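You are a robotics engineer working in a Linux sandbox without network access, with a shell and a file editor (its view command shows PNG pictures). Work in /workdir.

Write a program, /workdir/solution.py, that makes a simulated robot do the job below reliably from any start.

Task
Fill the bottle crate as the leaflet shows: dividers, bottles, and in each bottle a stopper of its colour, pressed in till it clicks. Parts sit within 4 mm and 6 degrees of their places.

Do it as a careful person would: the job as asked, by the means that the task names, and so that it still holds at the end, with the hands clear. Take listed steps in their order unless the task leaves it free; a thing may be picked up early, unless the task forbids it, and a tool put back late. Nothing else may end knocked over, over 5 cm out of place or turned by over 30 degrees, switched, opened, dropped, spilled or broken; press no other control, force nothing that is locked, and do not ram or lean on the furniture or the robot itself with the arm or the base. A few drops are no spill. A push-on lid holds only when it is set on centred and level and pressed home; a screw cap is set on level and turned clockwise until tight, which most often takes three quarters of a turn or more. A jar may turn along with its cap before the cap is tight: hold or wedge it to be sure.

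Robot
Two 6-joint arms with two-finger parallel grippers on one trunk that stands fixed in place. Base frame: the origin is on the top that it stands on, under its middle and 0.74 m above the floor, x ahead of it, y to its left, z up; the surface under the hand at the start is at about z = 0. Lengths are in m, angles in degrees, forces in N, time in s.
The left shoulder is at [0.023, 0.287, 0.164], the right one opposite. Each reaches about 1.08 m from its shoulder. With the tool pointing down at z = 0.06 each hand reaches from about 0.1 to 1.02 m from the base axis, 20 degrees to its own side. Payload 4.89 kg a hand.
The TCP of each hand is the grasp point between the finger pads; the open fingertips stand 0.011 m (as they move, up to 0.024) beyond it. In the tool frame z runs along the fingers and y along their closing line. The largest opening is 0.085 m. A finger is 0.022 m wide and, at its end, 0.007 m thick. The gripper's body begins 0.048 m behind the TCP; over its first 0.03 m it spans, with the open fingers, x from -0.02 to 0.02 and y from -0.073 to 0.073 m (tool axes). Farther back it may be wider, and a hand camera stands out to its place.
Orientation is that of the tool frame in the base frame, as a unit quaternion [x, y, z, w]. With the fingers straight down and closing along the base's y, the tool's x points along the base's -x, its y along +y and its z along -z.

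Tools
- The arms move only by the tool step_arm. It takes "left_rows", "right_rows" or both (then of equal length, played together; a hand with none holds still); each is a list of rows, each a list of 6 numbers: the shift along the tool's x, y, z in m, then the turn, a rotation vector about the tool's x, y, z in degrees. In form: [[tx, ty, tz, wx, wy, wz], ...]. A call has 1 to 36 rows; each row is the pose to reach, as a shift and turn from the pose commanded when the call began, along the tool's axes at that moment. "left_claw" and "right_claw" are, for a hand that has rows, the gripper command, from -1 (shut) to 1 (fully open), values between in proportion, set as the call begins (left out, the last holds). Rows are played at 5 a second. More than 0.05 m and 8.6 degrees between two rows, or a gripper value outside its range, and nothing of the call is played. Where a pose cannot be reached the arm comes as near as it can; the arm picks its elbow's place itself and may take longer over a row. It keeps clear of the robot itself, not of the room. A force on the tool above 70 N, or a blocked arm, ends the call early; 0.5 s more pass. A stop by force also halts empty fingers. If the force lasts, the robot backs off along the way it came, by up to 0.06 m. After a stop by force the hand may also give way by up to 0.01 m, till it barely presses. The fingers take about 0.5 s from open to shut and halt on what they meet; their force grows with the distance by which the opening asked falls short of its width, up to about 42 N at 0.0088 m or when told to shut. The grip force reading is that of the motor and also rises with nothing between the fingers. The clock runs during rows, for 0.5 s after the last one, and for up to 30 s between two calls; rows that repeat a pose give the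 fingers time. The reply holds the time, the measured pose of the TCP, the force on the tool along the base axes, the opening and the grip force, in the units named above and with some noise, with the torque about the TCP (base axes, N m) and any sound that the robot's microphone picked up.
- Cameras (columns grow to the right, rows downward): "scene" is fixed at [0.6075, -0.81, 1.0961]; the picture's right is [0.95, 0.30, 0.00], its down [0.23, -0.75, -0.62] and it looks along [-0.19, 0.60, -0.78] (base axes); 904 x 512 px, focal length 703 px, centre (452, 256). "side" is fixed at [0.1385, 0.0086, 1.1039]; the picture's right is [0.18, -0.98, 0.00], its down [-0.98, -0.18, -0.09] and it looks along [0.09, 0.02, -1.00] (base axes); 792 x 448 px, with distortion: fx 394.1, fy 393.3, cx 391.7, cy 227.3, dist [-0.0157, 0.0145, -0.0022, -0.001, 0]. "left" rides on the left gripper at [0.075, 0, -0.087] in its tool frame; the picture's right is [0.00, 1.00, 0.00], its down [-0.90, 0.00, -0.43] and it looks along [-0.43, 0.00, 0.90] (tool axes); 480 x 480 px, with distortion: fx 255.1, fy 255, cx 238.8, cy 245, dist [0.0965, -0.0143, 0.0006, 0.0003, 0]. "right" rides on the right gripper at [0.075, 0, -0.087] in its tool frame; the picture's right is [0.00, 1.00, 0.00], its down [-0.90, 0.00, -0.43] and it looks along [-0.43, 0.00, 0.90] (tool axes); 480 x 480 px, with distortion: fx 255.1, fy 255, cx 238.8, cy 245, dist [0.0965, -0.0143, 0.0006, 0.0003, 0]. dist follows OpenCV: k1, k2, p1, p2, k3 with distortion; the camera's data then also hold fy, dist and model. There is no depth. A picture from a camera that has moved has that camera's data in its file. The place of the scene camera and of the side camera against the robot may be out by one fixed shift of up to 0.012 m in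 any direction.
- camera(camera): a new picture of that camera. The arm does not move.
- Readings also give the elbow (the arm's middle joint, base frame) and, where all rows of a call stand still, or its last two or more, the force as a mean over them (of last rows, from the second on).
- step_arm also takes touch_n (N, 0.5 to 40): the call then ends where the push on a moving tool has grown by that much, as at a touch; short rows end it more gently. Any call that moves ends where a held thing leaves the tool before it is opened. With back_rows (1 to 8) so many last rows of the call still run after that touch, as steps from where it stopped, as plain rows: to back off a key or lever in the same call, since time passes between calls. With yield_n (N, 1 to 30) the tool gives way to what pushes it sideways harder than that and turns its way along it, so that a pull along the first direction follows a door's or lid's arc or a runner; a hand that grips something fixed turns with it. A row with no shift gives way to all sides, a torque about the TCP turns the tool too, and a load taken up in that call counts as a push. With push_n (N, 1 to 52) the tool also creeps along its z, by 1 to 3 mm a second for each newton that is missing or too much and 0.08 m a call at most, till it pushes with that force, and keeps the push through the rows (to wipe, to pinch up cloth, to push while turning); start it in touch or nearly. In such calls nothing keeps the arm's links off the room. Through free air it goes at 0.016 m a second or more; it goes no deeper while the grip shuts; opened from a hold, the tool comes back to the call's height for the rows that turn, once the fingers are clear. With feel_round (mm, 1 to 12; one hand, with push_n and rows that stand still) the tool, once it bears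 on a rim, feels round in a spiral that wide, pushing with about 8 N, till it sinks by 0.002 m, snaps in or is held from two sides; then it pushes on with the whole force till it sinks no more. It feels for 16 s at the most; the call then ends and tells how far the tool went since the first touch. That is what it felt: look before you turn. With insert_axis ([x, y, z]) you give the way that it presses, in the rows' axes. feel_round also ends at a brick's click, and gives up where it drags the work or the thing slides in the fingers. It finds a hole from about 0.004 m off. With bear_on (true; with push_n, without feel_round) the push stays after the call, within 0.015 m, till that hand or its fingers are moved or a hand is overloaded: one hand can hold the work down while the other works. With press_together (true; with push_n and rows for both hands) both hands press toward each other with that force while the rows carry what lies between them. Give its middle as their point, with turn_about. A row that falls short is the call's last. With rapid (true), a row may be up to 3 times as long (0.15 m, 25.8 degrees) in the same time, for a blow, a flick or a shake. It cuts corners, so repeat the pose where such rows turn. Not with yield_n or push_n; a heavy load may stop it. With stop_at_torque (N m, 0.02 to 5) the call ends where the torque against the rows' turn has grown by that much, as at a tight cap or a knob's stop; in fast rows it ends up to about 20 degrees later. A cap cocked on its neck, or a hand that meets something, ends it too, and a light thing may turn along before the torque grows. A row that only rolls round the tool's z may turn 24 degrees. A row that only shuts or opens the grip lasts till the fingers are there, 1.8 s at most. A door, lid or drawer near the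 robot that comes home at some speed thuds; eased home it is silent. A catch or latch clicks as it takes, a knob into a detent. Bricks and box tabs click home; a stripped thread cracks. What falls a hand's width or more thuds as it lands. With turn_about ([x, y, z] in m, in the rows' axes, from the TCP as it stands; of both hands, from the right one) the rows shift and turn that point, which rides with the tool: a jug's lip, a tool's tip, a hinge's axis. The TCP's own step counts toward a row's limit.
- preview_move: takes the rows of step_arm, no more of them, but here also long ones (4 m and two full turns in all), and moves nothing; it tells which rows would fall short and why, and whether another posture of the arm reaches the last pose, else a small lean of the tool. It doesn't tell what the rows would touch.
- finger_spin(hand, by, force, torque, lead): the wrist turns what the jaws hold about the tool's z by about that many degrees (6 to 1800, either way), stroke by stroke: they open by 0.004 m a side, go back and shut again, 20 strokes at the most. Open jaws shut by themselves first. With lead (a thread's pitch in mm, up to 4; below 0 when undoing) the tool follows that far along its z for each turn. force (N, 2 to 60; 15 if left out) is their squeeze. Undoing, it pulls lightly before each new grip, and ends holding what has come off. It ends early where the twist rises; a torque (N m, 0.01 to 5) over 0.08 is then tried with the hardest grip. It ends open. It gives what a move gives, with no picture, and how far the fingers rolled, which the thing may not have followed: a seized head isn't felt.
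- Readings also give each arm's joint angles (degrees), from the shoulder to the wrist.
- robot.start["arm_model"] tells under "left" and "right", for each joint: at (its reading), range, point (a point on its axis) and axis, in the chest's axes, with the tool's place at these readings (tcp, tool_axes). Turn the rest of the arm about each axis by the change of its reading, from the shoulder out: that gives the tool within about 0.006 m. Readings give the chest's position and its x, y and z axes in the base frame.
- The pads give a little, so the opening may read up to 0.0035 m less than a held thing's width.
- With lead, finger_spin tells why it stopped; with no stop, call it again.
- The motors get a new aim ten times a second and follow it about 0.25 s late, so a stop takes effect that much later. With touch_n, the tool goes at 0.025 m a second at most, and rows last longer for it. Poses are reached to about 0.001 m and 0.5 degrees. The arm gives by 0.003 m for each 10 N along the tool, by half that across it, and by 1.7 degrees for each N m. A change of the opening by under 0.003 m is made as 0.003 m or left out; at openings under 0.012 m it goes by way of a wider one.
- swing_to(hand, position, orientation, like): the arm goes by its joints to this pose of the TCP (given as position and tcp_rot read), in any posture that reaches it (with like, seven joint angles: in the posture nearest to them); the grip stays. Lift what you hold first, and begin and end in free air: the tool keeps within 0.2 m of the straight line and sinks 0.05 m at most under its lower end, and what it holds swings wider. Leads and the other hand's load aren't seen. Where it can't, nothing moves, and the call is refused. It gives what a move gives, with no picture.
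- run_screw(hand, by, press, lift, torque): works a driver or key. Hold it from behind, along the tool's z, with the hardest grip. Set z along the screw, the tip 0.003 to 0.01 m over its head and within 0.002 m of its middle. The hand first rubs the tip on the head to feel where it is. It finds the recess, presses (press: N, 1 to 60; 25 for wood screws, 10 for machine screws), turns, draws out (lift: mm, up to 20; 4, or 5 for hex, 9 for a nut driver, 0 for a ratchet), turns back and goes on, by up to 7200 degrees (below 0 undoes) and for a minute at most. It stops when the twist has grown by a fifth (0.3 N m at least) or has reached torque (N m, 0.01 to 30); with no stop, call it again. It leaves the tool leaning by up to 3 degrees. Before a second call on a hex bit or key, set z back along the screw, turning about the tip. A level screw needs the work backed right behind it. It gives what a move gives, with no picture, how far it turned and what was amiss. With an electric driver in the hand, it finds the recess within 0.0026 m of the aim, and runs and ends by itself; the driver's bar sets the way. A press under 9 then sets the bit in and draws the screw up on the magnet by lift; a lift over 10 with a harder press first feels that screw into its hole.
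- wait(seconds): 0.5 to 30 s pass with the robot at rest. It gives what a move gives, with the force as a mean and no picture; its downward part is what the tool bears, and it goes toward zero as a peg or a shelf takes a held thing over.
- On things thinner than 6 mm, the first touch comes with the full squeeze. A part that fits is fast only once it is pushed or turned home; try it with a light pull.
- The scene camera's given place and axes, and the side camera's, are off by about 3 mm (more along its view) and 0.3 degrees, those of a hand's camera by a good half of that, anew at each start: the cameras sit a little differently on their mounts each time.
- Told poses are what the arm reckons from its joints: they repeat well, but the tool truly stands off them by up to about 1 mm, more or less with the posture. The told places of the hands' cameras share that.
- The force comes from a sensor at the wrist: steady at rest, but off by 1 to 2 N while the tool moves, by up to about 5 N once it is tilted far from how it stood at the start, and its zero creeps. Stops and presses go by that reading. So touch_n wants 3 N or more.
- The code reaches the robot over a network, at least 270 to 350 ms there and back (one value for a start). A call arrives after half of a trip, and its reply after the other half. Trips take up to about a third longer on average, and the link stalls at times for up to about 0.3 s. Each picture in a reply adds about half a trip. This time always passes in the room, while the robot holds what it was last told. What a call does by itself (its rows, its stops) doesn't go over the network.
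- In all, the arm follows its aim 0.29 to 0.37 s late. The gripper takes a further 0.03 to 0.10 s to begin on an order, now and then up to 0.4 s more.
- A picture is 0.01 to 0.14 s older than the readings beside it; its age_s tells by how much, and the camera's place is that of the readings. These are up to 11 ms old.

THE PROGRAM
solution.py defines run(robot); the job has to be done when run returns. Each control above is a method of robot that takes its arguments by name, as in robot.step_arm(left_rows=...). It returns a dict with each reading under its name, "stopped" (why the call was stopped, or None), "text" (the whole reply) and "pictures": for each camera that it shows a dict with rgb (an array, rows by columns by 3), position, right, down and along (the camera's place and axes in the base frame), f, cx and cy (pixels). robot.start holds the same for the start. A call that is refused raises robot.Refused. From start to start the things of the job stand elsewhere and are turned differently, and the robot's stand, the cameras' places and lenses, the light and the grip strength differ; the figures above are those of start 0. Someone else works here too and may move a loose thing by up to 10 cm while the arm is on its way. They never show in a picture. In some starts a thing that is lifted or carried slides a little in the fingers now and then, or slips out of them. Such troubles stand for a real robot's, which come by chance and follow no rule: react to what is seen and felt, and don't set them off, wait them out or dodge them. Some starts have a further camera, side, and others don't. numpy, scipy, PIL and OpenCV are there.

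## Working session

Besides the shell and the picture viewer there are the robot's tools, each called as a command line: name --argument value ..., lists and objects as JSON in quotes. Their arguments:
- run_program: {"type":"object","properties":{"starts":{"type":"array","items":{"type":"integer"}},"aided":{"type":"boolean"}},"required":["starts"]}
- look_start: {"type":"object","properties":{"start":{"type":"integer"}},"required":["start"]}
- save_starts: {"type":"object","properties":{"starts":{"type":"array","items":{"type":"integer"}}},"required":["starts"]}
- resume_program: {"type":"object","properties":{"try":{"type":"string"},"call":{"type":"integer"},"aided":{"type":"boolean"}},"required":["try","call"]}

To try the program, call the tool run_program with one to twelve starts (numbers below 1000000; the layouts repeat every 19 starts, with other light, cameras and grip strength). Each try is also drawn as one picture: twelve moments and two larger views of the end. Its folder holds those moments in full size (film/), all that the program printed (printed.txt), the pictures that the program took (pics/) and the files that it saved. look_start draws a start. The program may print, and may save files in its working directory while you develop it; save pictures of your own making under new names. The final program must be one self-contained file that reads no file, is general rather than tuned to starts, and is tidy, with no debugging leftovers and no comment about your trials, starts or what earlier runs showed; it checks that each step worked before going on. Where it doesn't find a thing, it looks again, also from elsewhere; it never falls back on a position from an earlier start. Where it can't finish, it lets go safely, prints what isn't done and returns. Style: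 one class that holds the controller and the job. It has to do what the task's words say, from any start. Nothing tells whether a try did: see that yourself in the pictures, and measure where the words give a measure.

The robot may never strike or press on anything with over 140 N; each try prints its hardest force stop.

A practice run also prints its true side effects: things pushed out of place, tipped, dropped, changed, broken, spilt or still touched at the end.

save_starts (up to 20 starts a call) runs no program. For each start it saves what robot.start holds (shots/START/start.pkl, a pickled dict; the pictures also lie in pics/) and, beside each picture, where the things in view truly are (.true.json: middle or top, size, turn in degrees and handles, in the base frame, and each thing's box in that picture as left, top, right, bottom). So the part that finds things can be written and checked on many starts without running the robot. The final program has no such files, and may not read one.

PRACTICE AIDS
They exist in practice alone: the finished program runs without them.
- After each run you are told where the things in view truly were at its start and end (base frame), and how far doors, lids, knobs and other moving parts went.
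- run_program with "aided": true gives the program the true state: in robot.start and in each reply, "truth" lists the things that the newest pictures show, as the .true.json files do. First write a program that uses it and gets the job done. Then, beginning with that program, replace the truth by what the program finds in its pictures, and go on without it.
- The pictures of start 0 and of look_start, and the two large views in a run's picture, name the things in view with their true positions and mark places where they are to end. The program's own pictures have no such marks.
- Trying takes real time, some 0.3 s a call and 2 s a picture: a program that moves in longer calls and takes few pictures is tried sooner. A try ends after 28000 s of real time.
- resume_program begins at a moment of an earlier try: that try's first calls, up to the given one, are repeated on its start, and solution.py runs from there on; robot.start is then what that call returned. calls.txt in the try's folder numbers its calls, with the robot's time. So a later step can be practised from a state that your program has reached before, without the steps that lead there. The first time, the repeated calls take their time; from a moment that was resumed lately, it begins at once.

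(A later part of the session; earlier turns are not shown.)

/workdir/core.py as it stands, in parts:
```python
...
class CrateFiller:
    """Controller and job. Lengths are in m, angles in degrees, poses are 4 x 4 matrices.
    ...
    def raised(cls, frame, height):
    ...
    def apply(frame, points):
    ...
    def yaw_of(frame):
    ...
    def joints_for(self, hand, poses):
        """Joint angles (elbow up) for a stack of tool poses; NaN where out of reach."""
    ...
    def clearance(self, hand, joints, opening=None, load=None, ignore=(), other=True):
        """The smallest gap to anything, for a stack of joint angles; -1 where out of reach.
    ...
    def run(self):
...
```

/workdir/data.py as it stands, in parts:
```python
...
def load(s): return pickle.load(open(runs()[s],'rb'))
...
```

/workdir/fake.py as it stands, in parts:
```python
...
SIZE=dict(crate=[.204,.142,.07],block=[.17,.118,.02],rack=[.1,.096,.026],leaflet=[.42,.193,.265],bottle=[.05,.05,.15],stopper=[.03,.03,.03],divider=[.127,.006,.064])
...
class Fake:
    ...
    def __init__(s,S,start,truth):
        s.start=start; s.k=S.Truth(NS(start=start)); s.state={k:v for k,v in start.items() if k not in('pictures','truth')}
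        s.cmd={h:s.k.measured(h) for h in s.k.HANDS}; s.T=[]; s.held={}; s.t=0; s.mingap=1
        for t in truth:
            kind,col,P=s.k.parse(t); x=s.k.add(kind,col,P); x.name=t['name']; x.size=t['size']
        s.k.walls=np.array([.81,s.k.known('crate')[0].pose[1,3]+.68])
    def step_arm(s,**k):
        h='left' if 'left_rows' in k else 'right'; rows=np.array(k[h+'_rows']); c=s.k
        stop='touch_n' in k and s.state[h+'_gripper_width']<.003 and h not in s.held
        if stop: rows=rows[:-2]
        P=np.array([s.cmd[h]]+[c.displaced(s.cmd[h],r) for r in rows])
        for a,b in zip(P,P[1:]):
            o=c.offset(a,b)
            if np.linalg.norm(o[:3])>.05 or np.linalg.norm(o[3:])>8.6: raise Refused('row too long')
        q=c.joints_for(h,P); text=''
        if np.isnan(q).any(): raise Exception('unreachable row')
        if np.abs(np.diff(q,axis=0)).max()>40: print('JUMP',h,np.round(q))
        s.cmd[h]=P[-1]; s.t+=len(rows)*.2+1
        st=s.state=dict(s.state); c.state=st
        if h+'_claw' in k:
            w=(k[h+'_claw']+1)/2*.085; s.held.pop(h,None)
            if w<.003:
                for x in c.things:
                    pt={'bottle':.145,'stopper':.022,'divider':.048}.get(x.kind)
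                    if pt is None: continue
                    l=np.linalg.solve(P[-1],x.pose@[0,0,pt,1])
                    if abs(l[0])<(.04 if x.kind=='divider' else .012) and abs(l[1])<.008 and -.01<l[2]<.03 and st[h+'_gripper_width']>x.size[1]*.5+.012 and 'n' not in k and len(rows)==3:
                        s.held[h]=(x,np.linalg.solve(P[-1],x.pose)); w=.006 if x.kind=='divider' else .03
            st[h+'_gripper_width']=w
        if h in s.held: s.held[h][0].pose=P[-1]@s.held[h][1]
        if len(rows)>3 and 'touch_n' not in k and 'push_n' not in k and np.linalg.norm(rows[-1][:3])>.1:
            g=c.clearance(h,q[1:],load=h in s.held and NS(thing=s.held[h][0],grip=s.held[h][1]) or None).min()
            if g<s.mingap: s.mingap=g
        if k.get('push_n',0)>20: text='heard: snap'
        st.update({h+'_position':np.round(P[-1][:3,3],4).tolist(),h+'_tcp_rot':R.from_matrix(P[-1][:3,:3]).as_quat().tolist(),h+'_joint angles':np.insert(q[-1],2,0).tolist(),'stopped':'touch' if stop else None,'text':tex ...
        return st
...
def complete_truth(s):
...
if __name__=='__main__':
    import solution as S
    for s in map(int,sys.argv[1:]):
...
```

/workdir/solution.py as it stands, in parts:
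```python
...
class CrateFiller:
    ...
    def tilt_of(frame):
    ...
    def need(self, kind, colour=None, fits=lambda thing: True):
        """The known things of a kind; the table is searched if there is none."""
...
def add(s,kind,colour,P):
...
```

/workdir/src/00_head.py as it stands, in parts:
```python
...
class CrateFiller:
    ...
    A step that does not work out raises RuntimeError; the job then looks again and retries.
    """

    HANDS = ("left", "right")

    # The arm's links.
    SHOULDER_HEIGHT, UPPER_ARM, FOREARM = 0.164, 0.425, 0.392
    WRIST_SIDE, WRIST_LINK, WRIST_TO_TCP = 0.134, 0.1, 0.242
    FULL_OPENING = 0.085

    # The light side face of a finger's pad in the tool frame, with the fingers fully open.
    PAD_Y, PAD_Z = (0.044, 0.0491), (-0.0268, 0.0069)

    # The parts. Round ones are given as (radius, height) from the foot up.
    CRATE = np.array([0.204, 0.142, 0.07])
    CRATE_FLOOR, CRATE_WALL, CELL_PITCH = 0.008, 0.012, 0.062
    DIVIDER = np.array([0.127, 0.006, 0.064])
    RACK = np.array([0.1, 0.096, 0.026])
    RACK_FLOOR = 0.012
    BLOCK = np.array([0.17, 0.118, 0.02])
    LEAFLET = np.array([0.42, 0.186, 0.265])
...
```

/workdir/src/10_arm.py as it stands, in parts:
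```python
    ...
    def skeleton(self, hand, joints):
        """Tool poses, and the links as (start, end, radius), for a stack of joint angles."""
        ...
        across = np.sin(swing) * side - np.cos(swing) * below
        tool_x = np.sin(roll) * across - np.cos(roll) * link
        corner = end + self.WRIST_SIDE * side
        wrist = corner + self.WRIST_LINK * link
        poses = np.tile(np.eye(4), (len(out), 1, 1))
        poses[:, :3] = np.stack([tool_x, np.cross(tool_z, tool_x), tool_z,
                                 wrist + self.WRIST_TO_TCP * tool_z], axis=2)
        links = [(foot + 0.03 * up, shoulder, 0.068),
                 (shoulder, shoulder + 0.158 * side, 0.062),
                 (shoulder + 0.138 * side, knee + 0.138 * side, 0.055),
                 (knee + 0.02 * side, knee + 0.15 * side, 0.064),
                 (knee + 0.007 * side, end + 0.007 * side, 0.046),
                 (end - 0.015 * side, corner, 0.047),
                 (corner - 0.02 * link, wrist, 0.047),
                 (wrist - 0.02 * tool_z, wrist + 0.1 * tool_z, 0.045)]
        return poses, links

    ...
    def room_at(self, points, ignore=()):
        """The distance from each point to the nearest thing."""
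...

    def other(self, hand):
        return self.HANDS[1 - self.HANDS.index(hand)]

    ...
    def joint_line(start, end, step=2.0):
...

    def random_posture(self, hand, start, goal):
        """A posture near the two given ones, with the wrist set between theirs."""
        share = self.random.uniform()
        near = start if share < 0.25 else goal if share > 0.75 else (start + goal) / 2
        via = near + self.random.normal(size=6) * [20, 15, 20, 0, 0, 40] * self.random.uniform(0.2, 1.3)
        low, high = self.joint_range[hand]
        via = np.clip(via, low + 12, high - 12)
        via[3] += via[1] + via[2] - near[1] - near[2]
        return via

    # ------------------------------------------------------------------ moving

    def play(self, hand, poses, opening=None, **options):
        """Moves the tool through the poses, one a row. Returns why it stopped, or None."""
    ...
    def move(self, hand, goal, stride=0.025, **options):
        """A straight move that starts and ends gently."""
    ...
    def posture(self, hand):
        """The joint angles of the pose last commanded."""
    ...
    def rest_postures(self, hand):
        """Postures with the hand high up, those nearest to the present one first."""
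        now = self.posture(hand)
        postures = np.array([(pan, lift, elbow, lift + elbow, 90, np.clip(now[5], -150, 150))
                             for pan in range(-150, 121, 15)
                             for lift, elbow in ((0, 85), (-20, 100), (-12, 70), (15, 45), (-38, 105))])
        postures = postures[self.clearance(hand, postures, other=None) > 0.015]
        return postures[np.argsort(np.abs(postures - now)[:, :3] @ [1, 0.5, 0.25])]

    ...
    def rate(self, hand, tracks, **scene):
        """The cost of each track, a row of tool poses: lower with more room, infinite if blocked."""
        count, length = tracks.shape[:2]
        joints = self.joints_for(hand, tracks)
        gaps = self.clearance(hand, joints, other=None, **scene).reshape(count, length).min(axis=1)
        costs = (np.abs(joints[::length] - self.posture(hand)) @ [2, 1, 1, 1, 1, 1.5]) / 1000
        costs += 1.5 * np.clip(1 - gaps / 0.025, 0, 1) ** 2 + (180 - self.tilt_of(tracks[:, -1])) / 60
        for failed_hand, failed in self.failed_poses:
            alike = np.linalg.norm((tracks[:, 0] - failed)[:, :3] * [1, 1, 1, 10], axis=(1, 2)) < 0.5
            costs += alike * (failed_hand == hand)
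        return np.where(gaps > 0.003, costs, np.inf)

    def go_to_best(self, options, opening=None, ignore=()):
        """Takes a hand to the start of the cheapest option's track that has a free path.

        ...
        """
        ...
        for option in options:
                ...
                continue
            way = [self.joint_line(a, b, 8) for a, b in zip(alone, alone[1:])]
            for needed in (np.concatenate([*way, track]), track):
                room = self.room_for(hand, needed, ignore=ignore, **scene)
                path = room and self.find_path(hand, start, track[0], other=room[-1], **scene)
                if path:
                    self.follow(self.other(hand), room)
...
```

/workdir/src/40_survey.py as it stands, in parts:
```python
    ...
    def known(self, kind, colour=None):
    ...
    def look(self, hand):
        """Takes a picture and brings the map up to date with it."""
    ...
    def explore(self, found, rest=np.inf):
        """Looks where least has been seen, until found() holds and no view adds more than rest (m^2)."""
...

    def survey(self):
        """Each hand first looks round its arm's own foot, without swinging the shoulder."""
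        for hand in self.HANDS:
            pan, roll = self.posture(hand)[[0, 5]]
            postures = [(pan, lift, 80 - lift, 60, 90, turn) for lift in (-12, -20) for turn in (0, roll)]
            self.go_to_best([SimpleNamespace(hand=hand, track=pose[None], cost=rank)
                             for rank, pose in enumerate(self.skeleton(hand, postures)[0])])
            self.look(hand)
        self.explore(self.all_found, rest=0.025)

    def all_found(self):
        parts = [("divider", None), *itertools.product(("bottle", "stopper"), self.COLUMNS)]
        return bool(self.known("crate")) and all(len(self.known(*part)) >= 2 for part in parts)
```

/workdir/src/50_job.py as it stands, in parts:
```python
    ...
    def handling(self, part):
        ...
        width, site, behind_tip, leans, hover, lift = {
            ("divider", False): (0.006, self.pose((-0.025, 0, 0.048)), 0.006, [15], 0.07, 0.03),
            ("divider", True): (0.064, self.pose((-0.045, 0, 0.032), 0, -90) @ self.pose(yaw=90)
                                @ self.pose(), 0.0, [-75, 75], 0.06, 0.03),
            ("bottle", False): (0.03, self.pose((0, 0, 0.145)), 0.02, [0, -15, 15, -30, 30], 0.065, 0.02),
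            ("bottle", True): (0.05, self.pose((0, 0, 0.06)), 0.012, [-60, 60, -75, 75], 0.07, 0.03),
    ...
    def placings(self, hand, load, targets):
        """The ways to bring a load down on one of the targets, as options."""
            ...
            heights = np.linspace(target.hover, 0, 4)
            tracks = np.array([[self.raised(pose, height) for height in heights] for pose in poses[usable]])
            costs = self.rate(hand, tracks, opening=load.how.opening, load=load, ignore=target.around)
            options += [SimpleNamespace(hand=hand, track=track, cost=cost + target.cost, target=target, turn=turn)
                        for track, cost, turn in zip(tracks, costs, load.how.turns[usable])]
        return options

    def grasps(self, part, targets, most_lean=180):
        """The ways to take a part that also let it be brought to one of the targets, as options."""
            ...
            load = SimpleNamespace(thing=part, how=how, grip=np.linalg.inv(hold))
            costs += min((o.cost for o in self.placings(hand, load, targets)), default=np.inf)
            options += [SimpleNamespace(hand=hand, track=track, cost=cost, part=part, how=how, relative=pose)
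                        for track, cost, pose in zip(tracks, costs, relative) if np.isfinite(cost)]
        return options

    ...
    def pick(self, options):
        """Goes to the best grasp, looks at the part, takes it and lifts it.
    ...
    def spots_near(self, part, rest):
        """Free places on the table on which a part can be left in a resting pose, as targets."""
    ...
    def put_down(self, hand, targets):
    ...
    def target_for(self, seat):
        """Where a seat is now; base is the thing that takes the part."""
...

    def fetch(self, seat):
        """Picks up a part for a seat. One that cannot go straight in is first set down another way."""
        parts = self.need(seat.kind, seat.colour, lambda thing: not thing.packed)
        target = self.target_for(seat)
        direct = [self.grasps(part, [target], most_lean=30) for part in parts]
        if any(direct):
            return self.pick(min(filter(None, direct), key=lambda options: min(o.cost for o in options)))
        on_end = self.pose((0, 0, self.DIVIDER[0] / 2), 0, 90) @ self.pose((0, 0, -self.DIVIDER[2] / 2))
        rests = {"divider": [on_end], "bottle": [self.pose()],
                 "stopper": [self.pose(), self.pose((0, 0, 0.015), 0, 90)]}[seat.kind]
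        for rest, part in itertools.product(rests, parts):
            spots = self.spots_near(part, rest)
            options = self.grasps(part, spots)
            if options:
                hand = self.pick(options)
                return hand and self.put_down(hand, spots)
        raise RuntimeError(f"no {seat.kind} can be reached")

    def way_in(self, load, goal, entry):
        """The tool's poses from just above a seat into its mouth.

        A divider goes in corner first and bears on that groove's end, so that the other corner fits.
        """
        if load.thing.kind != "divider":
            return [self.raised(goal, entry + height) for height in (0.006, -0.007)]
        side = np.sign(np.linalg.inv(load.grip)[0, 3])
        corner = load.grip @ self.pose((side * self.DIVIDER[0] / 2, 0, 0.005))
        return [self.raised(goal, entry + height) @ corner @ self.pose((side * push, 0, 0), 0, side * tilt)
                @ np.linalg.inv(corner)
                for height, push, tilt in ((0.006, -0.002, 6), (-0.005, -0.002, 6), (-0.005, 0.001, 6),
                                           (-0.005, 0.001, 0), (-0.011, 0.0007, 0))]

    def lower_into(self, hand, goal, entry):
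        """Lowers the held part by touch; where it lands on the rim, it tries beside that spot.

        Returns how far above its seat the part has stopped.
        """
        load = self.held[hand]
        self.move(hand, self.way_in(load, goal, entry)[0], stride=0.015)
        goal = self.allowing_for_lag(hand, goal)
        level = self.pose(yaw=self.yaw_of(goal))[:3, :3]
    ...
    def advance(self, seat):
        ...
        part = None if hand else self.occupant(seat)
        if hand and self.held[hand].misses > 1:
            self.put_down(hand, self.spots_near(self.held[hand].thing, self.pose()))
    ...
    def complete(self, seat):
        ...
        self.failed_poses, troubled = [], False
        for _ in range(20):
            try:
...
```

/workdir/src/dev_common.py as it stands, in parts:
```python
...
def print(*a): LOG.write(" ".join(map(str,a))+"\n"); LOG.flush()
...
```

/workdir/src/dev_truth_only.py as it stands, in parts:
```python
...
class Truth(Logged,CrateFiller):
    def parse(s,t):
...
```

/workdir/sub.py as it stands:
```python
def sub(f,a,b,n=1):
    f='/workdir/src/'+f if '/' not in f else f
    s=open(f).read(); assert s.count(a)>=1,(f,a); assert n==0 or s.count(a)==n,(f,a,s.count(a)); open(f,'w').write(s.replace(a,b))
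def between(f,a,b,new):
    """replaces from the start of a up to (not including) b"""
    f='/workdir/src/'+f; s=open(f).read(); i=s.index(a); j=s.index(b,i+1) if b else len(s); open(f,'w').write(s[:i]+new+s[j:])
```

```bash
cd /workdir; for s in 1 6; do grep -v "^    #" runs/013_start$s/log.txt; done
```

```text
[0.178 0.382 0.075] [ 0.118 -0.038] 0.12396773773849387
RES lift -25 pan -9.7 hor 0.0949 [0.0, 0.0, 0.0] 0
RES lift -25 pan -20.7 hor 0.0820 [0.0, 0.0, 0.0] 0
RES lift -25 pan -25.0 hor 0.0759 [0.0, 0.0, 0.0] 0
RES lift -25 pan -29.1 hor 0.0696 [0.0, 0.0, 0.0] 0
RES lift -25 pan -32.2 hor 0.0646 [1.0, 3.0, 1.0] 2
RES lift -25 pan -35.3 hor 0.0593 [3.0, 6.0, 2.0] 5
RES lift -25 pan -37.7 hor 0.0551 [3.0, 9.0, 2.0] 7
RES lift -25 pan -9.5 hor 0.0951 [0.0, 0.0, 0.0] 0
RES lift 5 pan -9.6 hor 0.0950 [0.0, 0.0, 0.0] 0
RES lift 5 pan -20.7 hor 0.0820 [0.0, 0.0, 0.0] 0
RES lift 5 pan -25.1 hor 0.0757 [0.0, 0.0, 0.0] 0
RES lift 5 pan -29.0 hor 0.0698 [0.0, 0.0, 0.0] 0
RES lift 5 pan -31.9 hor 0.0651 [1.0, 1.0, 0.0] 1
RES lift 5 pan -35.0 hor 0.0599 [2.0, 4.0, 1.0] 3
RES lift 5 pan -37.8 hor 0.0549 [3.0, 7.0, 2.0] 5
RES lift 5 pan -9.6 hor 0.0950 [0.0, 0.0, 0.0] 0
CRASH Traceback (most recent call last):
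  File "solution.py", line 1665, in drive
    try: c.run(); print('END t',c.state['t'],'cpu %.0f'%time.process_time())
         ~~~~~^^
  File "solution.py", line 1680, in run
    q=np.array([pan,lift,65-lift,65,90,0.]); s.follow(h,[s.posture(h),q])
                                             ~~~~~~~~^^^^^^^^^^^^^^^^^^^^
  File "solution.py", line 501, in follow
    raise RuntimeError(f"the {hand} arm did not get where it was sent: {stopped}")
RuntimeError: the left arm did not get where it was sent: stopped in row 7 (left hand): the force on the tool passed its limit at 70 N (the readings are from after the stop); the commanded pose is now the measured one

[0.218 0.279 0.075] [ 0.158 -0.141] 0.21176638071233117
RES lift -25 pan -17.8 hor 0.0951 [0.0, 0.0, 0.0] 0
RES lift -25 pan -22.9 hor 0.0816 [0.0, 0.0, 0.0] 0
RES lift -25 pan -25.4 hor 0.0752 [0.0, 0.0, 0.0] 0
RES lift -25 pan -27.7 hor 0.0696 [0.0, 0.0, 0.0] 0
RES lift -25 pan -29.9 hor 0.0643 [2.0, 1.0, 1.0] 1
RES lift -25 pan -32.2 hor 0.0592 [4.0, 1.0, 1.0] 3
RES lift -25 pan -34.4 hor 0.0546 [6.0, 2.0, 1.0] 4
RES lift -25 pan -18.2 hor 0.0940 [0.0, 0.0, 0.0] 0
RES lift 5 pan -18.0 hor 0.0946 [0.0, 0.0, 0.0] 0
RES lift 5 pan -22.8 hor 0.0819 [0.0, 0.0, 0.0] 0
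RES lift 5 pan -25.3 hor 0.0755 [0.0, 0.0, 0.0] 0
CRASH Traceback (most recent call last):
  File "solution.py", line 1665, in drive
    try: c.run(); print('END t',c.state['t'],'cpu %.0f'%time.process_time())
         ~~~~~^^
  File "solution.py", line 1680, in run
    q=np.array([pan,lift,65-lift,65,90,0.]); s.follow(h,[s.posture(h),q])
                                             ~~~~~~~~^^^^^^^^^^^^^^^^^^^^
  File "solution.py", line 501, in follow
    raise RuntimeError(f"the {hand} arm did not get where it was sent: {stopped}")
RuntimeError: the left arm did not get where it was sent: stopped in row 4 (left hand): the arm was blocked (forearm on something outside); the commanded pose is now the measured one
```

```bash
cd /workdir
python3 - <<'EOF'
from sub import *
sub('10_arm.py',"(shoulder, shoulder + 0.158 * side, 0.062)","(shoulder, shoulder + 0.156 * side, 0.07)")
between('40_survey.py','    def survey','    def all_found','''    def survey(self):
        """Maps the table. The shoulders are low enough to knock a bottle over, so they do not swing
        forward until all bottles have been seen."""
        ranges = {hand: self.joint_range[hand].copy() for hand in self.HANDS}
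        for hand in self.HANDS:
            self.joint_range[hand][0, 0] = self.posture(hand)[0] - 4
        try:
            for hand in self.HANDS:
                pan, roll = self.posture(hand)[[0, 5]]
                postures = [(pan, lift, 80 - lift, 60, 90, turn) for lift in (-12, -20) for turn in (0, roll)]
                self.go_to_best([SimpleNamespace(hand=hand, track=pose[None], cost=rank)
                                 for rank, pose in enumerate(self.skeleton(hand, postures)[0])])
                self.look(hand)
            self.explore(lambda: len(self.known("bottle")) >= 6)
        finally:
            self.joint_range = ranges
        self.explore(self.all_found, rest=0.025)

''')
sub('50_job.py','0.006, [15], 0.07, 0.03)','0.006, [15, 0, 30, -15, -30], 0.07, 0.03)')
sub('50_job.py','''            costs += min((o.cost for o in self.placings''','''            costs += 1.2 * (part.kind == "divider" and lean != 15)
            costs += min((o.cost for o in self.placings''')
sub('50_job.py','''for pose in poses[usable]])
''','''for pose in poses[usable]])
            if load.thing.kind == "divider":
                for track in tracks:
                    track[0, :3, 3] += self.apply(self.pose(yaw=self.yaw_of(track[0])), (0.012, -0.015, 0))
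''')
sub('50_job.py','self.held[hand].misses > 1','self.held[hand].misses > 2')
sub('50_job.py','''        self.move(hand, self.way_in(load, goal, entry)[0], stride=0.015)
''','''        self.move(hand, self.raised(self.way_in(load, goal, entry)[0], 0.002), stride=0.015)
''')
EOF
sed -i 's/for _ in range(20):/for _ in range(20):/' src/50_job.py; ./mk truth; export OMP_NUM_THREADS=1; (timeout 100 python3 fake.py 2 > /dev/null &) ; timeout 100 python3 fake.py 14 12; grep -A12 CRASH v/fake14.txt | cut -c1-150; grep -B12 -m1 Trying v/fake2.txt | cut -c1-120
```

```text
14 t 617.6 cpu 16 survey pics 8 mingap 0.005 put_down 0 ['CRASH Traceback (most recent call last):']
12 t 588.8 cpu 10 survey pics 7 mingap 0.014 put_down 0 []
CRASH Traceback (most recent call last):
  File "/workdir/solution.py", line 1677, in drive
    try: c.run(); print('END t',c.state['t'],'cpu %.0f'%time.process_time())
         ~~~~~^^
  File "/workdir/solution.py", line 1629, in run
    left = list(itertools.dropwhile(self.complete, self.seats()))
  File "/workdir/solution.py", line 1670, in complete
    s.tag=f"{seat.kind} {seat.colour} {r3(seat.pose[:2,3])}"; print('STEP',s.tag,'cpu %.0f'%time.process_time()); return super().complete(seat)
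                                                                                                                         ~~~~~~~~~~~~~~~~^^^^^^
  File "/workdir/solution.py", line 1607, in complete
    if self.advance(seat):
       ~~~~~~~~~~~~^^^^^^
  File "/workdir/solution.py", line 1590, in advance
```

```bash
cd /workdir; grep -A40 CRASH v/fake14.txt | grep -E "File|Exc" | cut -c1-150; grep -B6 CRASH v/fake14.txt | cut -c1-120; tail -5 v/fake2.txt | cut -c1-120; grep -c Trying v/fake2.txt
```

```text
  File "/workdir/solution.py", line 1677, in drive
  File "/workdir/solution.py", line 1629, in run
  File "/workdir/solution.py", line 1670, in complete
  File "/workdir/solution.py", line 1607, in complete
  File "/workdir/solution.py", line 1590, in advance
  File "/workdir/solution.py", line 1672, in insert
  File "/workdir/solution.py", line 1538, in insert
  File "/workdir/solution.py", line 1517, in lower_into
  File "/workdir/solution.py", line 463, in feel
  File "/workdir/solution.py", line 431, in play
  File "/workdir/solution.py", line 1643, in step_arm
  File "/workdir/fake.py", line 29, in step_arm
    if np.isnan(q).any(): raise Exception('unreachable row')
Exception: unreachable row
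    #315 picture 48 right
  measure bottle [0.329, -0.122, 0.003] True
  load offset [-0.1, -0.0, 0.0] tilt 0
    #316 t612.2 r n5 {} [0.3229, -0.1281, 0.1978] e [-0.1, -0.0, -0.0, 0.0, 0.0, -0.0] F [0.0, 0.0, 0.0] T [0.0, 0.0, 0.
    #317 t616.4 r n16 {'touch_n': 4} [0.323, -0.128, 0.1828] e [-0.0, -0.0, 0.0, 0.0, 0.0, -0.0] F [0.0, 0.0, 0.0] T [0.
    #318 t617.6 r n1 {'touch_n': 5} [0.323, -0.128, 0.1808] e [-0.0, -0.0, 0.0, 0.0, 0.0, -0.0] F [0.0, 0.0, 0.0] T [0.0
CRASH Traceback (most recent call last):
    #111 picture 21 right
  MOVED red liqueur bottle [0.391, 0.09, 0.008] -> [0.391, 0.09, 0.003] tilt 0 yaw -44.99999999999998
  measure bottle [0.391, 0.09, 0.003] True
STEP bottle red [0.0, -0.031] cpu 5
  pick
0
```

```bash
cd /workdir; python3 - <<'EOF'
from sub import *
sub('/workdir/fake.py',"        q=c.joints_for(h,P); text=''","        q=c.loose_joints(h,P); text=''")
sub('/workdir/fake.py',"        for t in truth:\n","""        import inspect,textwrap,types
        ns=dict(np=np); exec(textwrap.dedent(inspect.getsource(S.CrateFiller.joints_for)).replace('< 68','< 74').replace('low + 3','low').replace('high - 3','high'),ns); s.k.loose_joints=types.MethodType(ns['joints_for'],s.k)
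        for t in truth:\n""")
EOF
cat > t_dbg.py <<'EOF'
import fake,solution as S,pickle,sys,numpy as np,time
np.set_printoptions(suppress=True,linewidth=200,precision=0)
s=int(sys.argv[1]); start=pickle.load(open(f'shots/{s%19}/start.pkl','rb')); f=fake.Fake(S,start,fake.complete_truth(s))
old=S.CrateFiller.find_path; n=[0]
def fp(c,hand,a,b,**k):
    t=time.process_time(); r=old(c,hand,a,b,**k)
    if r is None:
        print(c.tag,hand,a,b,np.round(c.clearance(hand,[a,b],**k)*1e3),'other',k.get('other',True),'%.1f'%(time.process_time()-t)); n[0]+=1
        if n[0]>5: print(c.joint_range[hand]); sys.exit()
    return r
S.CrateFiller.find_path=fp
S.run(f)
EOF
export OMP_NUM_THREADS=1; python3 t_dbg.py 2; python3 t_dbg.py 13
```

```text
bottle red [0.0, -0.031] left [120. -12.  70.  58.  90. -81.] [-62. -30. 139. 113.  60. -81.] [22. 38.] other None 5.7
bottle red [0.0, -0.031] left [120. -12.  70.  58.  90. -81.] [ -60.  -17.  128.   99.   62. -113.] [22. 38.] other None 5.1
bottle red [0.0, -0.031] left [120. -12.  70.  58.  90. -81.] [-62. -24. 134. 106.  60. -98.] [22. 38.] other None 5.8
bottle red [0.0, -0.031] left [120. -12.  70.  58.  90. -81.] [ -57.  -11.  121.   94.   65. -126.] [22. 23.] other None 5.4
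bottle red [0.0, -0.031] left [120. -12.  70.  58.  90. -81.] [-60. -17. 128.  99.  62.  67.] [22. 38.] other None 5.9
bottle red [0.0, -0.031] left [120. -12.  70.  58.  90. -81.] [-57. -11. 121.  94.  65.  54.] [22. 23.] other None 5.4
[[-170.  -95.    2.  -66. -170. -175.]
 [ 170.  112.  164.  273.  170.  175.]]
bottle cream [-0.062, -0.031] right [ 71.  17.  97. 114.  90.  23.] [ 46.   6.  98. 104.  90.  16.] [ 5. 17.] other [ 60. -12.  70.  58.  90. -81.] 0.7
bottle cream [-0.062, -0.031] right [ 71.  17.  97. 114.  90.  23.] [ 46.   6.  98. 104.  90.  31.] [ 5. 17.] other [ 60. -12.  70.  58.  90. -81.] 0.7
bottle cream [-0.062, -0.031] right [ 71.  17.  97. 114.  90.  23.] [ 46.   6.  98. 104.  90.   1.] [ 5. 17.] other [ 60. -12.  70.  58.  90. -81.] 0.7
bottle cream [-0.062, -0.031] right [ 71.  17.  97. 114.  90.  23.] [ 46.   6.  98. 104.  90.  46.] [ 5. 15.] other [ 60. -12.  70.  58.  90. -81.] 0.8
bottle cream [-0.062, -0.031] right [ 71.  17.  97. 114.  90.  23.] [ 46.   6.  98. 104.  90. -14.] [ 5. 15.] other [ 60. -12.  70.  58.  90. -81.] 0.7
bottle cream [-0.062, -0.031] right [ 71.  17.  97. 114.  90.  23.] [ 46.   6.  98. 104.  90.  61.] [ 5. 14.] other [ 60. -12.  70.  58.  90. -81.] 0.7
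[[-170.  -95.    2.  -66. -170. -175.]
 [ 170.  112.  164.  273.  170.  175.]]
```

```bash
cd /workdir; python3 - <<'EOF'
from sub import *
between('10_arm.py','    def random_posture','    # ------------------------------------------------------------------ moving','''    def random_posture(self, hand, start, goal):
        """A posture near one of the two given ones, or a high one between them."""
        share = np.clip(self.random.uniform(-0.5, 1.5), 0, 1)
        near = start + share * (goal - start)
        via = near + self.random.normal(size=6) * [20, 15, 20, 0, 0, 40] * self.random.uniform(0.2, 1.3)
        if self.random.uniform() < 0.4:
            via[1:3] = self.random.choice(self.HIGH_POSTURES)
        low, high = self.joint_range[hand]
        via = np.clip(via, low + 4, high - 4)
        via[3] += via[1] + via[2] - near[1] - near[2]
        return via

''')
sub('10_arm.py',"for lift, elbow in ((0, 85), (-20, 100), (-12, 70), (15, 45), (-38, 105))])","for lift, elbow in self.HIGH_POSTURES])")
sub('00_head.py',"    FULL_OPENING = 0.085\n","""    FULL_OPENING = 0.085

    # Angles of shoulder and elbow that hold the hand high over the table.
    HIGH_POSTURES = ((0, 85), (-20, 100), (-12, 70), (15, 45), (-38, 105))
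""")
sub('10_arm.py','''            way = [self.joint_line(a, b, 8) for a, b in zip(alone, alone[1:])]
            for needed in (np.concatenate([*way, track]), track):
''','''            way = [self.joint_line(a, b, 8) for a, b in zip(alone, alone[1:])]
            onward = [self.joint_line(track[0], joints, 8)
                      for joints in self.joints_for(hand, getattr(option, "onward", option.track[0]))]
            for needed in (np.concatenate([*way, track, *onward]), np.concatenate([*way, track]), track):
''')
sub('50_job.py','''            costs += min((o.cost for o in self.placings(hand, load, targets)), default=np.inf)
            options += [SimpleNamespace(hand=hand, track=track, cost=cost, part=part, how=how, relative=pose)
                        for track, cost, pose in zip(tracks, costs, relative) if np.isfinite(cost)]
''','''            for placing in sorted(self.placings(hand, load, targets), key=lambda o: o.cost)[:1]:
                options += [SimpleNamespace(hand=hand, track=track, cost=cost, part=part, how=how,
                                            relative=pose, onward=placing.track[0])
                            for track, cost, pose in zip(tracks, costs + placing.cost, relative)
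                            if np.isfinite(cost)]
''')
EOF
./mk truth; export OMP_NUM_THREADS=1; (timeout 200 python3 t_dbg.py 2 &  timeout 200 python3 t_dbg.py 13; wait); python3 - <<'EOF'
import fake
for s in (2,13):
    print([(t['name'][:5],t['centre'][:2]) for t in fake.complete_truth(s) if 'bottle' in t['name']])
EOF
```

```text
bottle cream [-0.062, -0.031] right [ 71.  17.  97. 114.  90.  23.] [ 46.   6.  98. 104.  90.  16.] [ 5. 17.] other [ 60. -12.  70.  58.  90. -81.] 1.4
bottle cream [-0.062, -0.031] right [ 71.  17.  97. 114.  90.  23.] [ 46.   6.  98. 104.  90.  31.] [ 5. 17.] other [ 60. -12.  70.  58.  90. -81.] 1.0
bottle cream [-0.062, -0.031] right [ 71.  17.  97. 114.  90.  23.] [ 46.   6.  98. 104.  90.   1.] [ 5. 17.] other [ 60. -12.  70.  58.  90. -81.] 1.1
bottle cream [-0.062, -0.031] right [ 71.  17.  97. 114.  90.  23.] [ 46.   6.  98. 104.  90.  46.] [ 5. 15.] other [ 60. -12.  70.  58.  90. -81.] 1.2
bottle cream [-0.062, -0.031] right [ 71.  17.  97. 114.  90.  23.] [ 46.   6.  98. 104.  90. -14.] [ 5. 15.] other [ 60. -12.  70.  58.  90. -81.] 1.0
bottle cream [-0.062, -0.031] right [ 71.  17.  97. 114.  90.  23.] [ 46.   6.  98. 104.  90.  61.] [ 5. 14.] other [ 60. -12.  70.  58.  90. -81.] 1.3
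[[-170.  -95.    2.  -66. -170. -175.]
 [ 170.  112.  164.  273.  170.  175.]]
bottle red [0.0, -0.031] left [120. -12.  70.  58.  90. -81.] [-62. -30. 139. 113.  60. -81.] [22. 38.] other None 4.4
bottle red [0.0, -0.031] left [120. -12.  70.  58.  90. -81.] [ -60.  -17.  128.   99.   62. -113.] [22. 38.] other None 4.1
bottle red [0.0, -0.031] left [120. -12.  70.  58.  90. -81.] [-62. -24. 134. 106.  60. -98.] [22. 38.] other None 4.2
bottle red [0.0, -0.031] left [120. -12.  70.  58.  90. -81.] [ -57.  -11.  121.   94.   65. -126.] [22. 23.] other None 4.0
bottle red [0.0, -0.031] left [120. -12.  70.  58.  90. -81.] [-60. -17. 128.  99.  62.  67.] [22. 38.] other None 4.3
bottle red [0.0, -0.031] left [120. -12.  70.  58.  90. -81.] [-57. -11. 121.  94.  65.  54.] [22. 23.] other None 4.0
[[-170.  -95.    2.  -66. -170. -175.]
 [ 170.  112.  164.  273.  170.  175.]]
[('cream', [0.201, 0.105]), ('cream', [0.423, 0.243]), ('red l', [0.209, 0.356]), ('green', [0.176, 0.22]), ('green', [0.469, 0.358]), ('red l', [0.445, 0.53]), ('bottl', [0.36, 0.09])]
[('cream', [0.19, 0.062]), ('cream', [0.127, 0.176]), ('red l', [0.246, 0.343]), ('red l', [0.497, 0.219]), ('green', [0.403, 0.143]), ('green', [0.486, 0.428]), ('bottl', [0.36, -0.01])]
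```

```bash
cd /workdir; python3 - <<'EOF'
from sub import *
sub('10_arm.py','''    def other(self, hand):''','''    def can_swing(self, hand, pans, load=None):
        """Which of these angles the shoulder gets to without sweeping through a tall thing."""
        every = np.arange(-180, 181)
        start, end, radius = self.skeleton(hand, every[:, None] * np.eye(6)[0])[1][1]
        room = self.room_at(np.linspace(start, end, 8), [load and load.thing]).min(axis=0) - radius
        now = self.joints(hand)[0]
        blocked = every[room < min(0.006, np.interp(now, every, room) - 0.001)]
        return (pans > max(blocked[blocked < now], default=-180)) & (pans < min(blocked[blocked > now], default=180))

    def other(self, hand):''')
sub('10_arm.py','''        postures = postures[self.clearance(hand, postures, other=None) > 0.015]
''','''        postures = postures[self.can_swing(hand, postures[:, 0])]
        postures = postures[self.clearance(hand, postures, other=None) > 0.015]
''')
sub('10_arm.py','''        joints = self.joints_for(hand, tracks)
        gaps =''','''        joints = self.joints_for(hand, tracks)
        joints[~self.can_swing(hand, joints[:, 0], scene.get("load"))] = np.nan
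        gaps =''')
EOF
./mk truth; export OMP_NUM_THREADS=1; (timeout 200 python3 t_dbg.py 2 &  timeout 200 python3 t_dbg.py 13; wait); python3 fake.py 2
```

```text
bottle cream [-0.062, -0.031] right [ 71.  17.  97. 114.  90.  23.] [ 46.   6.  98. 104.  90.  16.] [ 5. 17.] other [ 60. -12.  70.  58.  90. -81.] 1.6
bottle cream [-0.062, -0.031] right [ 71.  17.  97. 114.  90.  23.] [ 46.   6.  98. 104.  90.  31.] [ 5. 17.] other [ 60. -12.  70.  58.  90. -81.] 1.0
bottle cream [-0.062, -0.031] right [ 71.  17.  97. 114.  90.  23.] [ 46.   6.  98. 104.  90.   1.] [ 5. 17.] other [ 60. -12.  70.  58.  90. -81.] 1.2
bottle cream [-0.062, -0.031] right [ 71.  17.  97. 114.  90.  23.] [ 46.   6.  98. 104.  90.  46.] [ 5. 15.] other [ 60. -12.  70.  58.  90. -81.] 1.3
bottle cream [-0.062, -0.031] right [ 71.  17.  97. 114.  90.  23.] [ 46.   6.  98. 104.  90. -14.] [ 5. 15.] other [ 60. -12.  70.  58.  90. -81.] 1.1
bottle cream [-0.062, -0.031] right [ 71.  17.  97. 114.  90.  23.] [ 46.   6.  98. 104.  90.  61.] [ 5. 14.] other [ 60. -12.  70.  58.  90. -81.] 1.4
[[-170.  -95.    2.  -66. -170. -175.]
 [ 170.  112.  164.  273.  170.  175.]]
2 t 226.8 cpu 7 survey pics 7 mingap 0.011 put_down 0 ['Not done: red bottle, green bottle, green bottle, cream stopper, cream stopper, red stopper, red stopper, green stopper, green stopper.', 'Trying again: no bottle can be reached.']
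```

```bash
cd /workdir; python3 - <<'EOF'
import fake,numpy as np,collections,cv2
np.set_printoptions(suppress=True,linewidth=200,precision=3)
R=collections.defaultdict(list); D=collections.defaultdict(list)
im=np.full((500,900,3),255,np.uint8)
for s in range(19):
    T=fake.complete_truth(s); c=np.array([t for t in T if t['name']=='bottle crate'][0]['centre'])
    print(s,c[:2],len(T),end='; ')
    for t in T:
        k=t['name'].split()[-1]; R[k].append([*(t['centre']-c)[:2],t['yaw']])
        p=(np.array(t['centre'])-c)*700; cv2.circle(im,(int(450-p[1]),int(230-p[0])),4,{'bottle':(0,160,0),'stopper':(0,0,255),'rack':(255,0,0)}.get(k,(0,0,0)),-1 if k!='divider' else 1)
        for u in T:
            if u is not t: D[k,u['name'].split()[-1]].append(np.linalg.norm(np.subtract(t['centre'],u['centre'])[:2]))
        for f in(.42,-.42): D[k,'foot'].append(np.hypot(t['centre'][0]-.06,t['centre'][1]-f))
print()
for k,v in R.items(): print(k,len(v),np.min(v,0),np.max(v,0))
for k,v in D.items():
    if k[0] in('bottle','stopper'): print(k,np.sort(v)[:6])
cv2.imwrite('v/m.png',im)
EOF
```

```text
0 [ 0.36 -0.01] 18; 1 [0.36 0.09] 18; 2 [0.36 0.09] 18; 3 [ 0.36 -0.01] 18; 4 [ 0.31 -0.06] 18; 5 [0.36 0.19] 18; 6 [ 0.31 -0.06] 17; 7 [ 0.36 -0.11] 18; 8 [ 0.36 -0.01] 18; 9 [ 0.36 -0.01] 18; 10 [ 0.36 -0.06] 17; 11 [ 0.36 -0.01] 17; 12 [ 0.36 -0.01] 17; 13 [ 0.36 -0.01] 18; 14 [ 0.36 -0.06] 18; 15 [ 0.36 -0.06] 17; 16 [ 0.36 -0.01] 17; 17 [0.36 0.09] 18; 18 [ 0.36 -0.11] 18; 
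divider 38 [  0.055  -0.274 -31.   ] [ 0.234 -0.148 29.   ]
bottle 114 [  -0.264   -0.166 -179.   ] [  0.164   0.504 179.   ]
stopper 114 [  -0.312   -0.471 -178.   ] [  0.362   0.066 177.   ]
rack 19 [  0.06   -0.246 -31.   ] [ 0.229 -0.172 29.   ]
leaflet 19 [  0.271   0.085 -96.   ] [  0.314   0.2   -85.   ]
block 13 [  -0.141   -0.296 -101.   ] [ -0.02  -0.23 -81.  ]
crate 19 [  0.   0. -90.] [  0.   0. -90.]
('bottle', 'divider') [0.075 0.094 0.122 0.128 0.13  0.15 ]
('bottle', 'bottle') [0.077 0.077 0.079 0.079 0.088 0.088]
('bottle', 'stopper') [0.075 0.075 0.077 0.082 0.084 0.094]
('bottle', 'rack') [0.103 0.122 0.147 0.147 0.261 0.262]
('bottle', 'leaflet') [0.143 0.154 0.159 0.164 0.165 0.166]
('bottle', 'block') [0.152 0.203 0.24  0.262 0.271 0.278]
('bottle', 'crate') [0.118 0.123 0.124 0.131 0.133 0.136]
('bottle', 'foot') [0.124 0.138 0.162 0.172 0.187 0.19 ]
('stopper', 'divider') [0.073 0.076 0.076 0.077 0.079 0.08 ]
('stopper', 'bottle') [0.075 0.075 0.077 0.082 0.084 0.094]
('stopper', 'stopper') [0.057 0.057 0.061 0.061 0.061 0.061]
('stopper', 'rack') [0.092 0.095 0.103 0.104 0.104 0.104]
('stopper', 'leaflet') [0.185 0.205 0.206 0.226 0.231 0.241]
('stopper', 'block') [0.092 0.1   0.115 0.119 0.123 0.125]
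('stopper', 'crate') [0.125 0.125 0.127 0.132 0.135 0.138]
('stopper', 'foot') [0.12  0.123 0.13  0.13  0.135 0.144]
```

View /workdir/v/m.png

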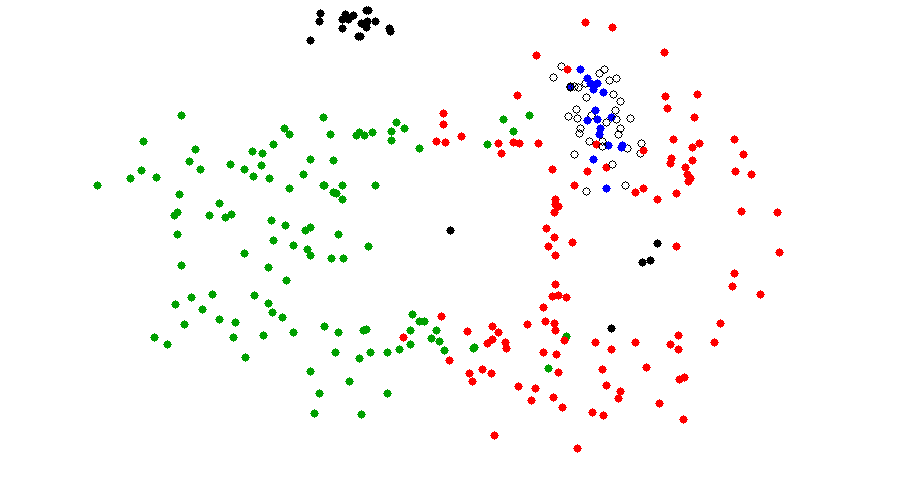

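```bash
cd /workdir; cat > gen.py <<'EOF'
import fake,numpy as np,collections,pickle,os,solution as S
from types import SimpleNamespace as NS
R=collections.defaultdict(list); C=[]
for s in range(19):
    T=fake.complete_truth(s); c=np.array([t for t in T if t['name']=='bottle crate'][0]['centre']); C.append(c[:2])
    for t in T: R[t['name'].split()[-1]].append([*(t['centre']-c)[:2],t['yaw']])
os.makedirs('layouts',exist_ok=True)
for s in range(100,220):
    g=np.random.default_rng(s); k=S.Truth(NS(start=pickle.load(open(f'shots/{s%19}/start.pkl','rb')))); k.walls=np.array([9,9]); c=C[g.integers(19)]; T=[]
    def put(name,xy,yaw,tilt=0,z=None):
        size=fake.SIZE[name.split()[-1]]; t=dict(name=name,centre=[*xy,z or size[2]/2],size=size,yaw=yaw,tilt=tilt,dir=yaw); T.append(t); k.add(*k.parse(t))
    def draw(kind,sig): v=R[kind][g.integers(len(R[kind]))]; return c+v[:2]+g.normal(size=2)*sig,v[2]
    put('bottle crate',c,-90); put('leaflet',*draw('leaflet',.005)); put('stopper block',*draw('block',.005))
    while True:
        p,_=draw('rack',.015); y=g.uniform(-31,31)
        if k.room_at(np.array([[*p,.01]]))[0]>.065: break
    put('divider rack',p,y)
    for d in(-.028,.028): put('slotted divider',p+d*np.array([-np.sin(np.radians(y)),np.cos(np.radians(y))]),y,z=.044)
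    for kind,r in(('bottle',.025),('stopper',.015)):
        for col in k.COLUMNS*2:
            while True:
                p,_=draw(kind,.035)
                if k.room_at(np.array([[*p,.015]]))[0]<r+.025 or min(np.linalg.norm(p-f[:2]) for f in k.foot.values())<.12 or p[0]<.015: continue
                tilt=g.choice([0,62,90,180],p=[.92,.04,.02,.02]) if kind=='stopper' else 0
                put(f'{col} {kind}',p,g.uniform(-180,180),tilt,{62:.0135}.get(tilt))
                if kind=='stopper' or all(k.clearance(h,k.joints(h))[0]>0 for h in k.HANDS): break
                T.pop(); k.things.pop()
    pickle.dump(T,open(f'layouts/{s}.pkl','wb'))
EOF
python3 gen.py; python3 - <<'EOF'
from sub import *
sub('50_job.py','[0, -15, 15, -30, 30], 0.065, 0.02)','range(-45, 46, 15), 0.065, 0.02)')
between('50_job.py','    def fetch','    def way_in','''    def fetch(self, seat):
        """Picks up a part for a seat, or else does what will make that possible."""
        parts = self.need(seat.kind, seat.colour, lambda thing: not thing.packed)
        target = self.target_for(seat)
        direct = [self.grasps(part, [target], most_lean=45) for part in parts]
        if any(direct):
            self.pick(min(filter(None, direct), key=lambda options: min(o.cost for o in options)))
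            return
        for part, rest in self.detours(parts, target):
            spots = self.spots_near(part, rest)
            options = self.grasps(part, spots)
            if options:
                hand = self.pick(options)
                if hand:
                    self.put_down(hand, spots)
                return
        raise RuntimeError(f"no {seat.kind} can be reached")

    def detours(self, parts, target):
        """Things to set down elsewhere, each with its resting pose: a part that has to be turned
        upright, or a bottle that stands in the way."""
        on_end = self.pose((0, 0, self.DIVIDER[0] / 2), 0, 90) @ self.pose((0, 0, -self.DIVIDER[2] / 2))
        rests = {"divider": [on_end], "bottle": [self.pose()],
                 "stopper": [self.pose(), self.pose((0, 0, 0.015), 0, 90)]}[parts[0].kind]
        upset = [part for part in parts if self.tilt_of(part.pose) > 30]
        yield from ((part, rest) for rest in rests for part in upset)
        everything = self.things
        centres = np.array([*self.foot.values(), *(part.pose[:3, 3] for part in parts)])
        bottles = sorted((t for t in self.known("bottle") if not t.packed and t not in parts),
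                         key=lambda t: np.linalg.norm(centres - t.pose[:3, 3], axis=1).min())
        for count, bottle in enumerate(bottles, 1):
            self.things = [thing for thing in everything if thing not in bottles[:count]]
            helps = any(self.grasps(part, [target], most_lean=45) for part in parts)
            self.things = everything
            if helps:
                yield bottle, self.pose()
        yield from ((part, rest) for rest in rests for part in parts if part not in upset)

''')
EOF
cat > fk <<'EOF'
#!/bin/bash
cd /workdir; export OMP_NUM_THREADS=1; ./mk truth; cp solution.py solution_fk.py
if [ $# = 0 ]; then set -- $(seq 0 18); fi
echo "$@" | tr ' ' '\n' | xargs -P2 -I{} sh -c 'timeout 90 python3 fake.py {} || echo {} TIMEOUT' 2>&1 | sort -n | sed -e 's/, cream bottle, .*green stopper//' | cut -c1-230
EOF
sed -i 's/    import solution as S/    import solution_fk as S/' fake.py; ./fk 2 13 $(seq 100 139)
```

```text
2 t 617.6 cpu 16 survey pics 7 mingap 0.011 put_down 0 []
13 t 628.6 cpu 30 survey pics 7 mingap -0.036 put_down 0 ["Trying again: no free way to the bottle's seat."]
100 t 613.2 cpu 15 survey pics 8 mingap -0.245 put_down 0 []
101 t 759.4 cpu 26 survey pics 19 mingap 0.013 put_down 0 []
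102 t 666.4 cpu 19 survey pics 9 mingap 0.002 put_down 0 []
103 t 642.8 cpu 15 survey pics 7 mingap 0.007 put_down 1 []
104 t 636.8 cpu 18 survey pics 9 mingap 0.014 put_down 0 []
105 t 649.2 cpu 14 survey pics 9 mingap 0.013 put_down 0 []
106 t 659.2 cpu 15 survey pics 7 mingap 0.015 put_down 1 []
107 t 599.0 cpu 12 survey pics 8 mingap 0.014 put_down 0 []
108 t 591.8 cpu 12 survey pics 7 mingap 0.012 put_down 0 []
109 t 681.4 cpu 17 survey pics 10 mingap 0.007 put_down 0 []
110 t 370.0 cpu 7 survey pics 7 mingap 0.017 put_down 0 ['Not done: divider.', 'Trying again: the fingers did not close on the divider.']
111 t 589.0 cpu 14 survey pics 7 mingap 0.014 put_down 0 []
112 t 593.2 cpu 13 survey pics 8 mingap 0.014 put_down 0 []
113 t 661.4 cpu 16 survey pics 8 mingap 0.015 put_down 0 []
114 t 591.4 cpu 13 survey pics 7 mingap 0.015 put_down 0 []
115 t 582.8 cpu 13 survey pics 8 mingap 0.015 put_down 0 []
116 t 640.0 cpu 27 survey pics 9 mingap 0.002 put_down 0 []
117 t 635.6 cpu 23 survey pics 7 mingap 0.014 put_down 0 []
118 t 621.4 cpu 14 survey pics 8 mingap 0.014 put_down 0 []
119 t 643.8 cpu 14 survey pics 8 mingap -0.195 put_down 0 []
120 t 662.0 cpu 57 survey pics 8 mingap 0.002 put_down 1 []
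121 t 610.8 cpu 13 survey pics 8 mingap 0.014 put_down 0 []
122 t 620.6 cpu 15 survey pics 8 mingap 0.015 put_down 0 []
123 t 601.0 cpu 15 survey pics 8 mingap 0.015 put_down 0 []
124 t 588.0 cpu 14 survey pics 7 mingap 0.014 put_down 0 []
125 t 608.6 cpu 17 survey pics 7 mingap 0.013 put_down 0 []
126 t 647.2 cpu 21 survey pics 9 mingap 0.014 put_down 0 []
127 TIMEOUT
128 t 592.0 cpu 14 survey pics 7 mingap 0.015 put_down 0 []
129 t 613.2 cpu 13 survey pics 7 mingap 0.014 put_down 0 []
130 t 651.8 cpu 17 survey pics 8 mingap 0.000 put_down 1 []
131 t 968.6 cpu 59 survey pics 7 mingap 0.014 put_down 20 ['Not done: green stopper.']
132 t 595.6 cpu 15 survey pics 7 mingap 0.004 put_down 0 []
133 t 878.2 cpu 51 survey pics 7 mingap 0.006 put_down 20 ['Not done: red stopper, green stopper, green stopper.']
134 t 608.2 cpu 17 survey pics 7 mingap 0.009 put_down 0 []
135 t 621.4 cpu 16 survey pics 7 mingap 0.013 put_down 0 []
136 t 598.8 cpu 18 survey pics 7 mingap 0.014 put_down 0 []
137 t 612.8 cpu 39 survey pics 7 mingap 0.005 put_down 0 ["Trying again: no free way to the bottle's seat."]
138 t 610.8 cpu 17 survey pics 8 mingap -0.195 put_down 0 []
139 t 602.6 cpu 19 survey pics 7 mingap 0.013 put_down 0 []
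```

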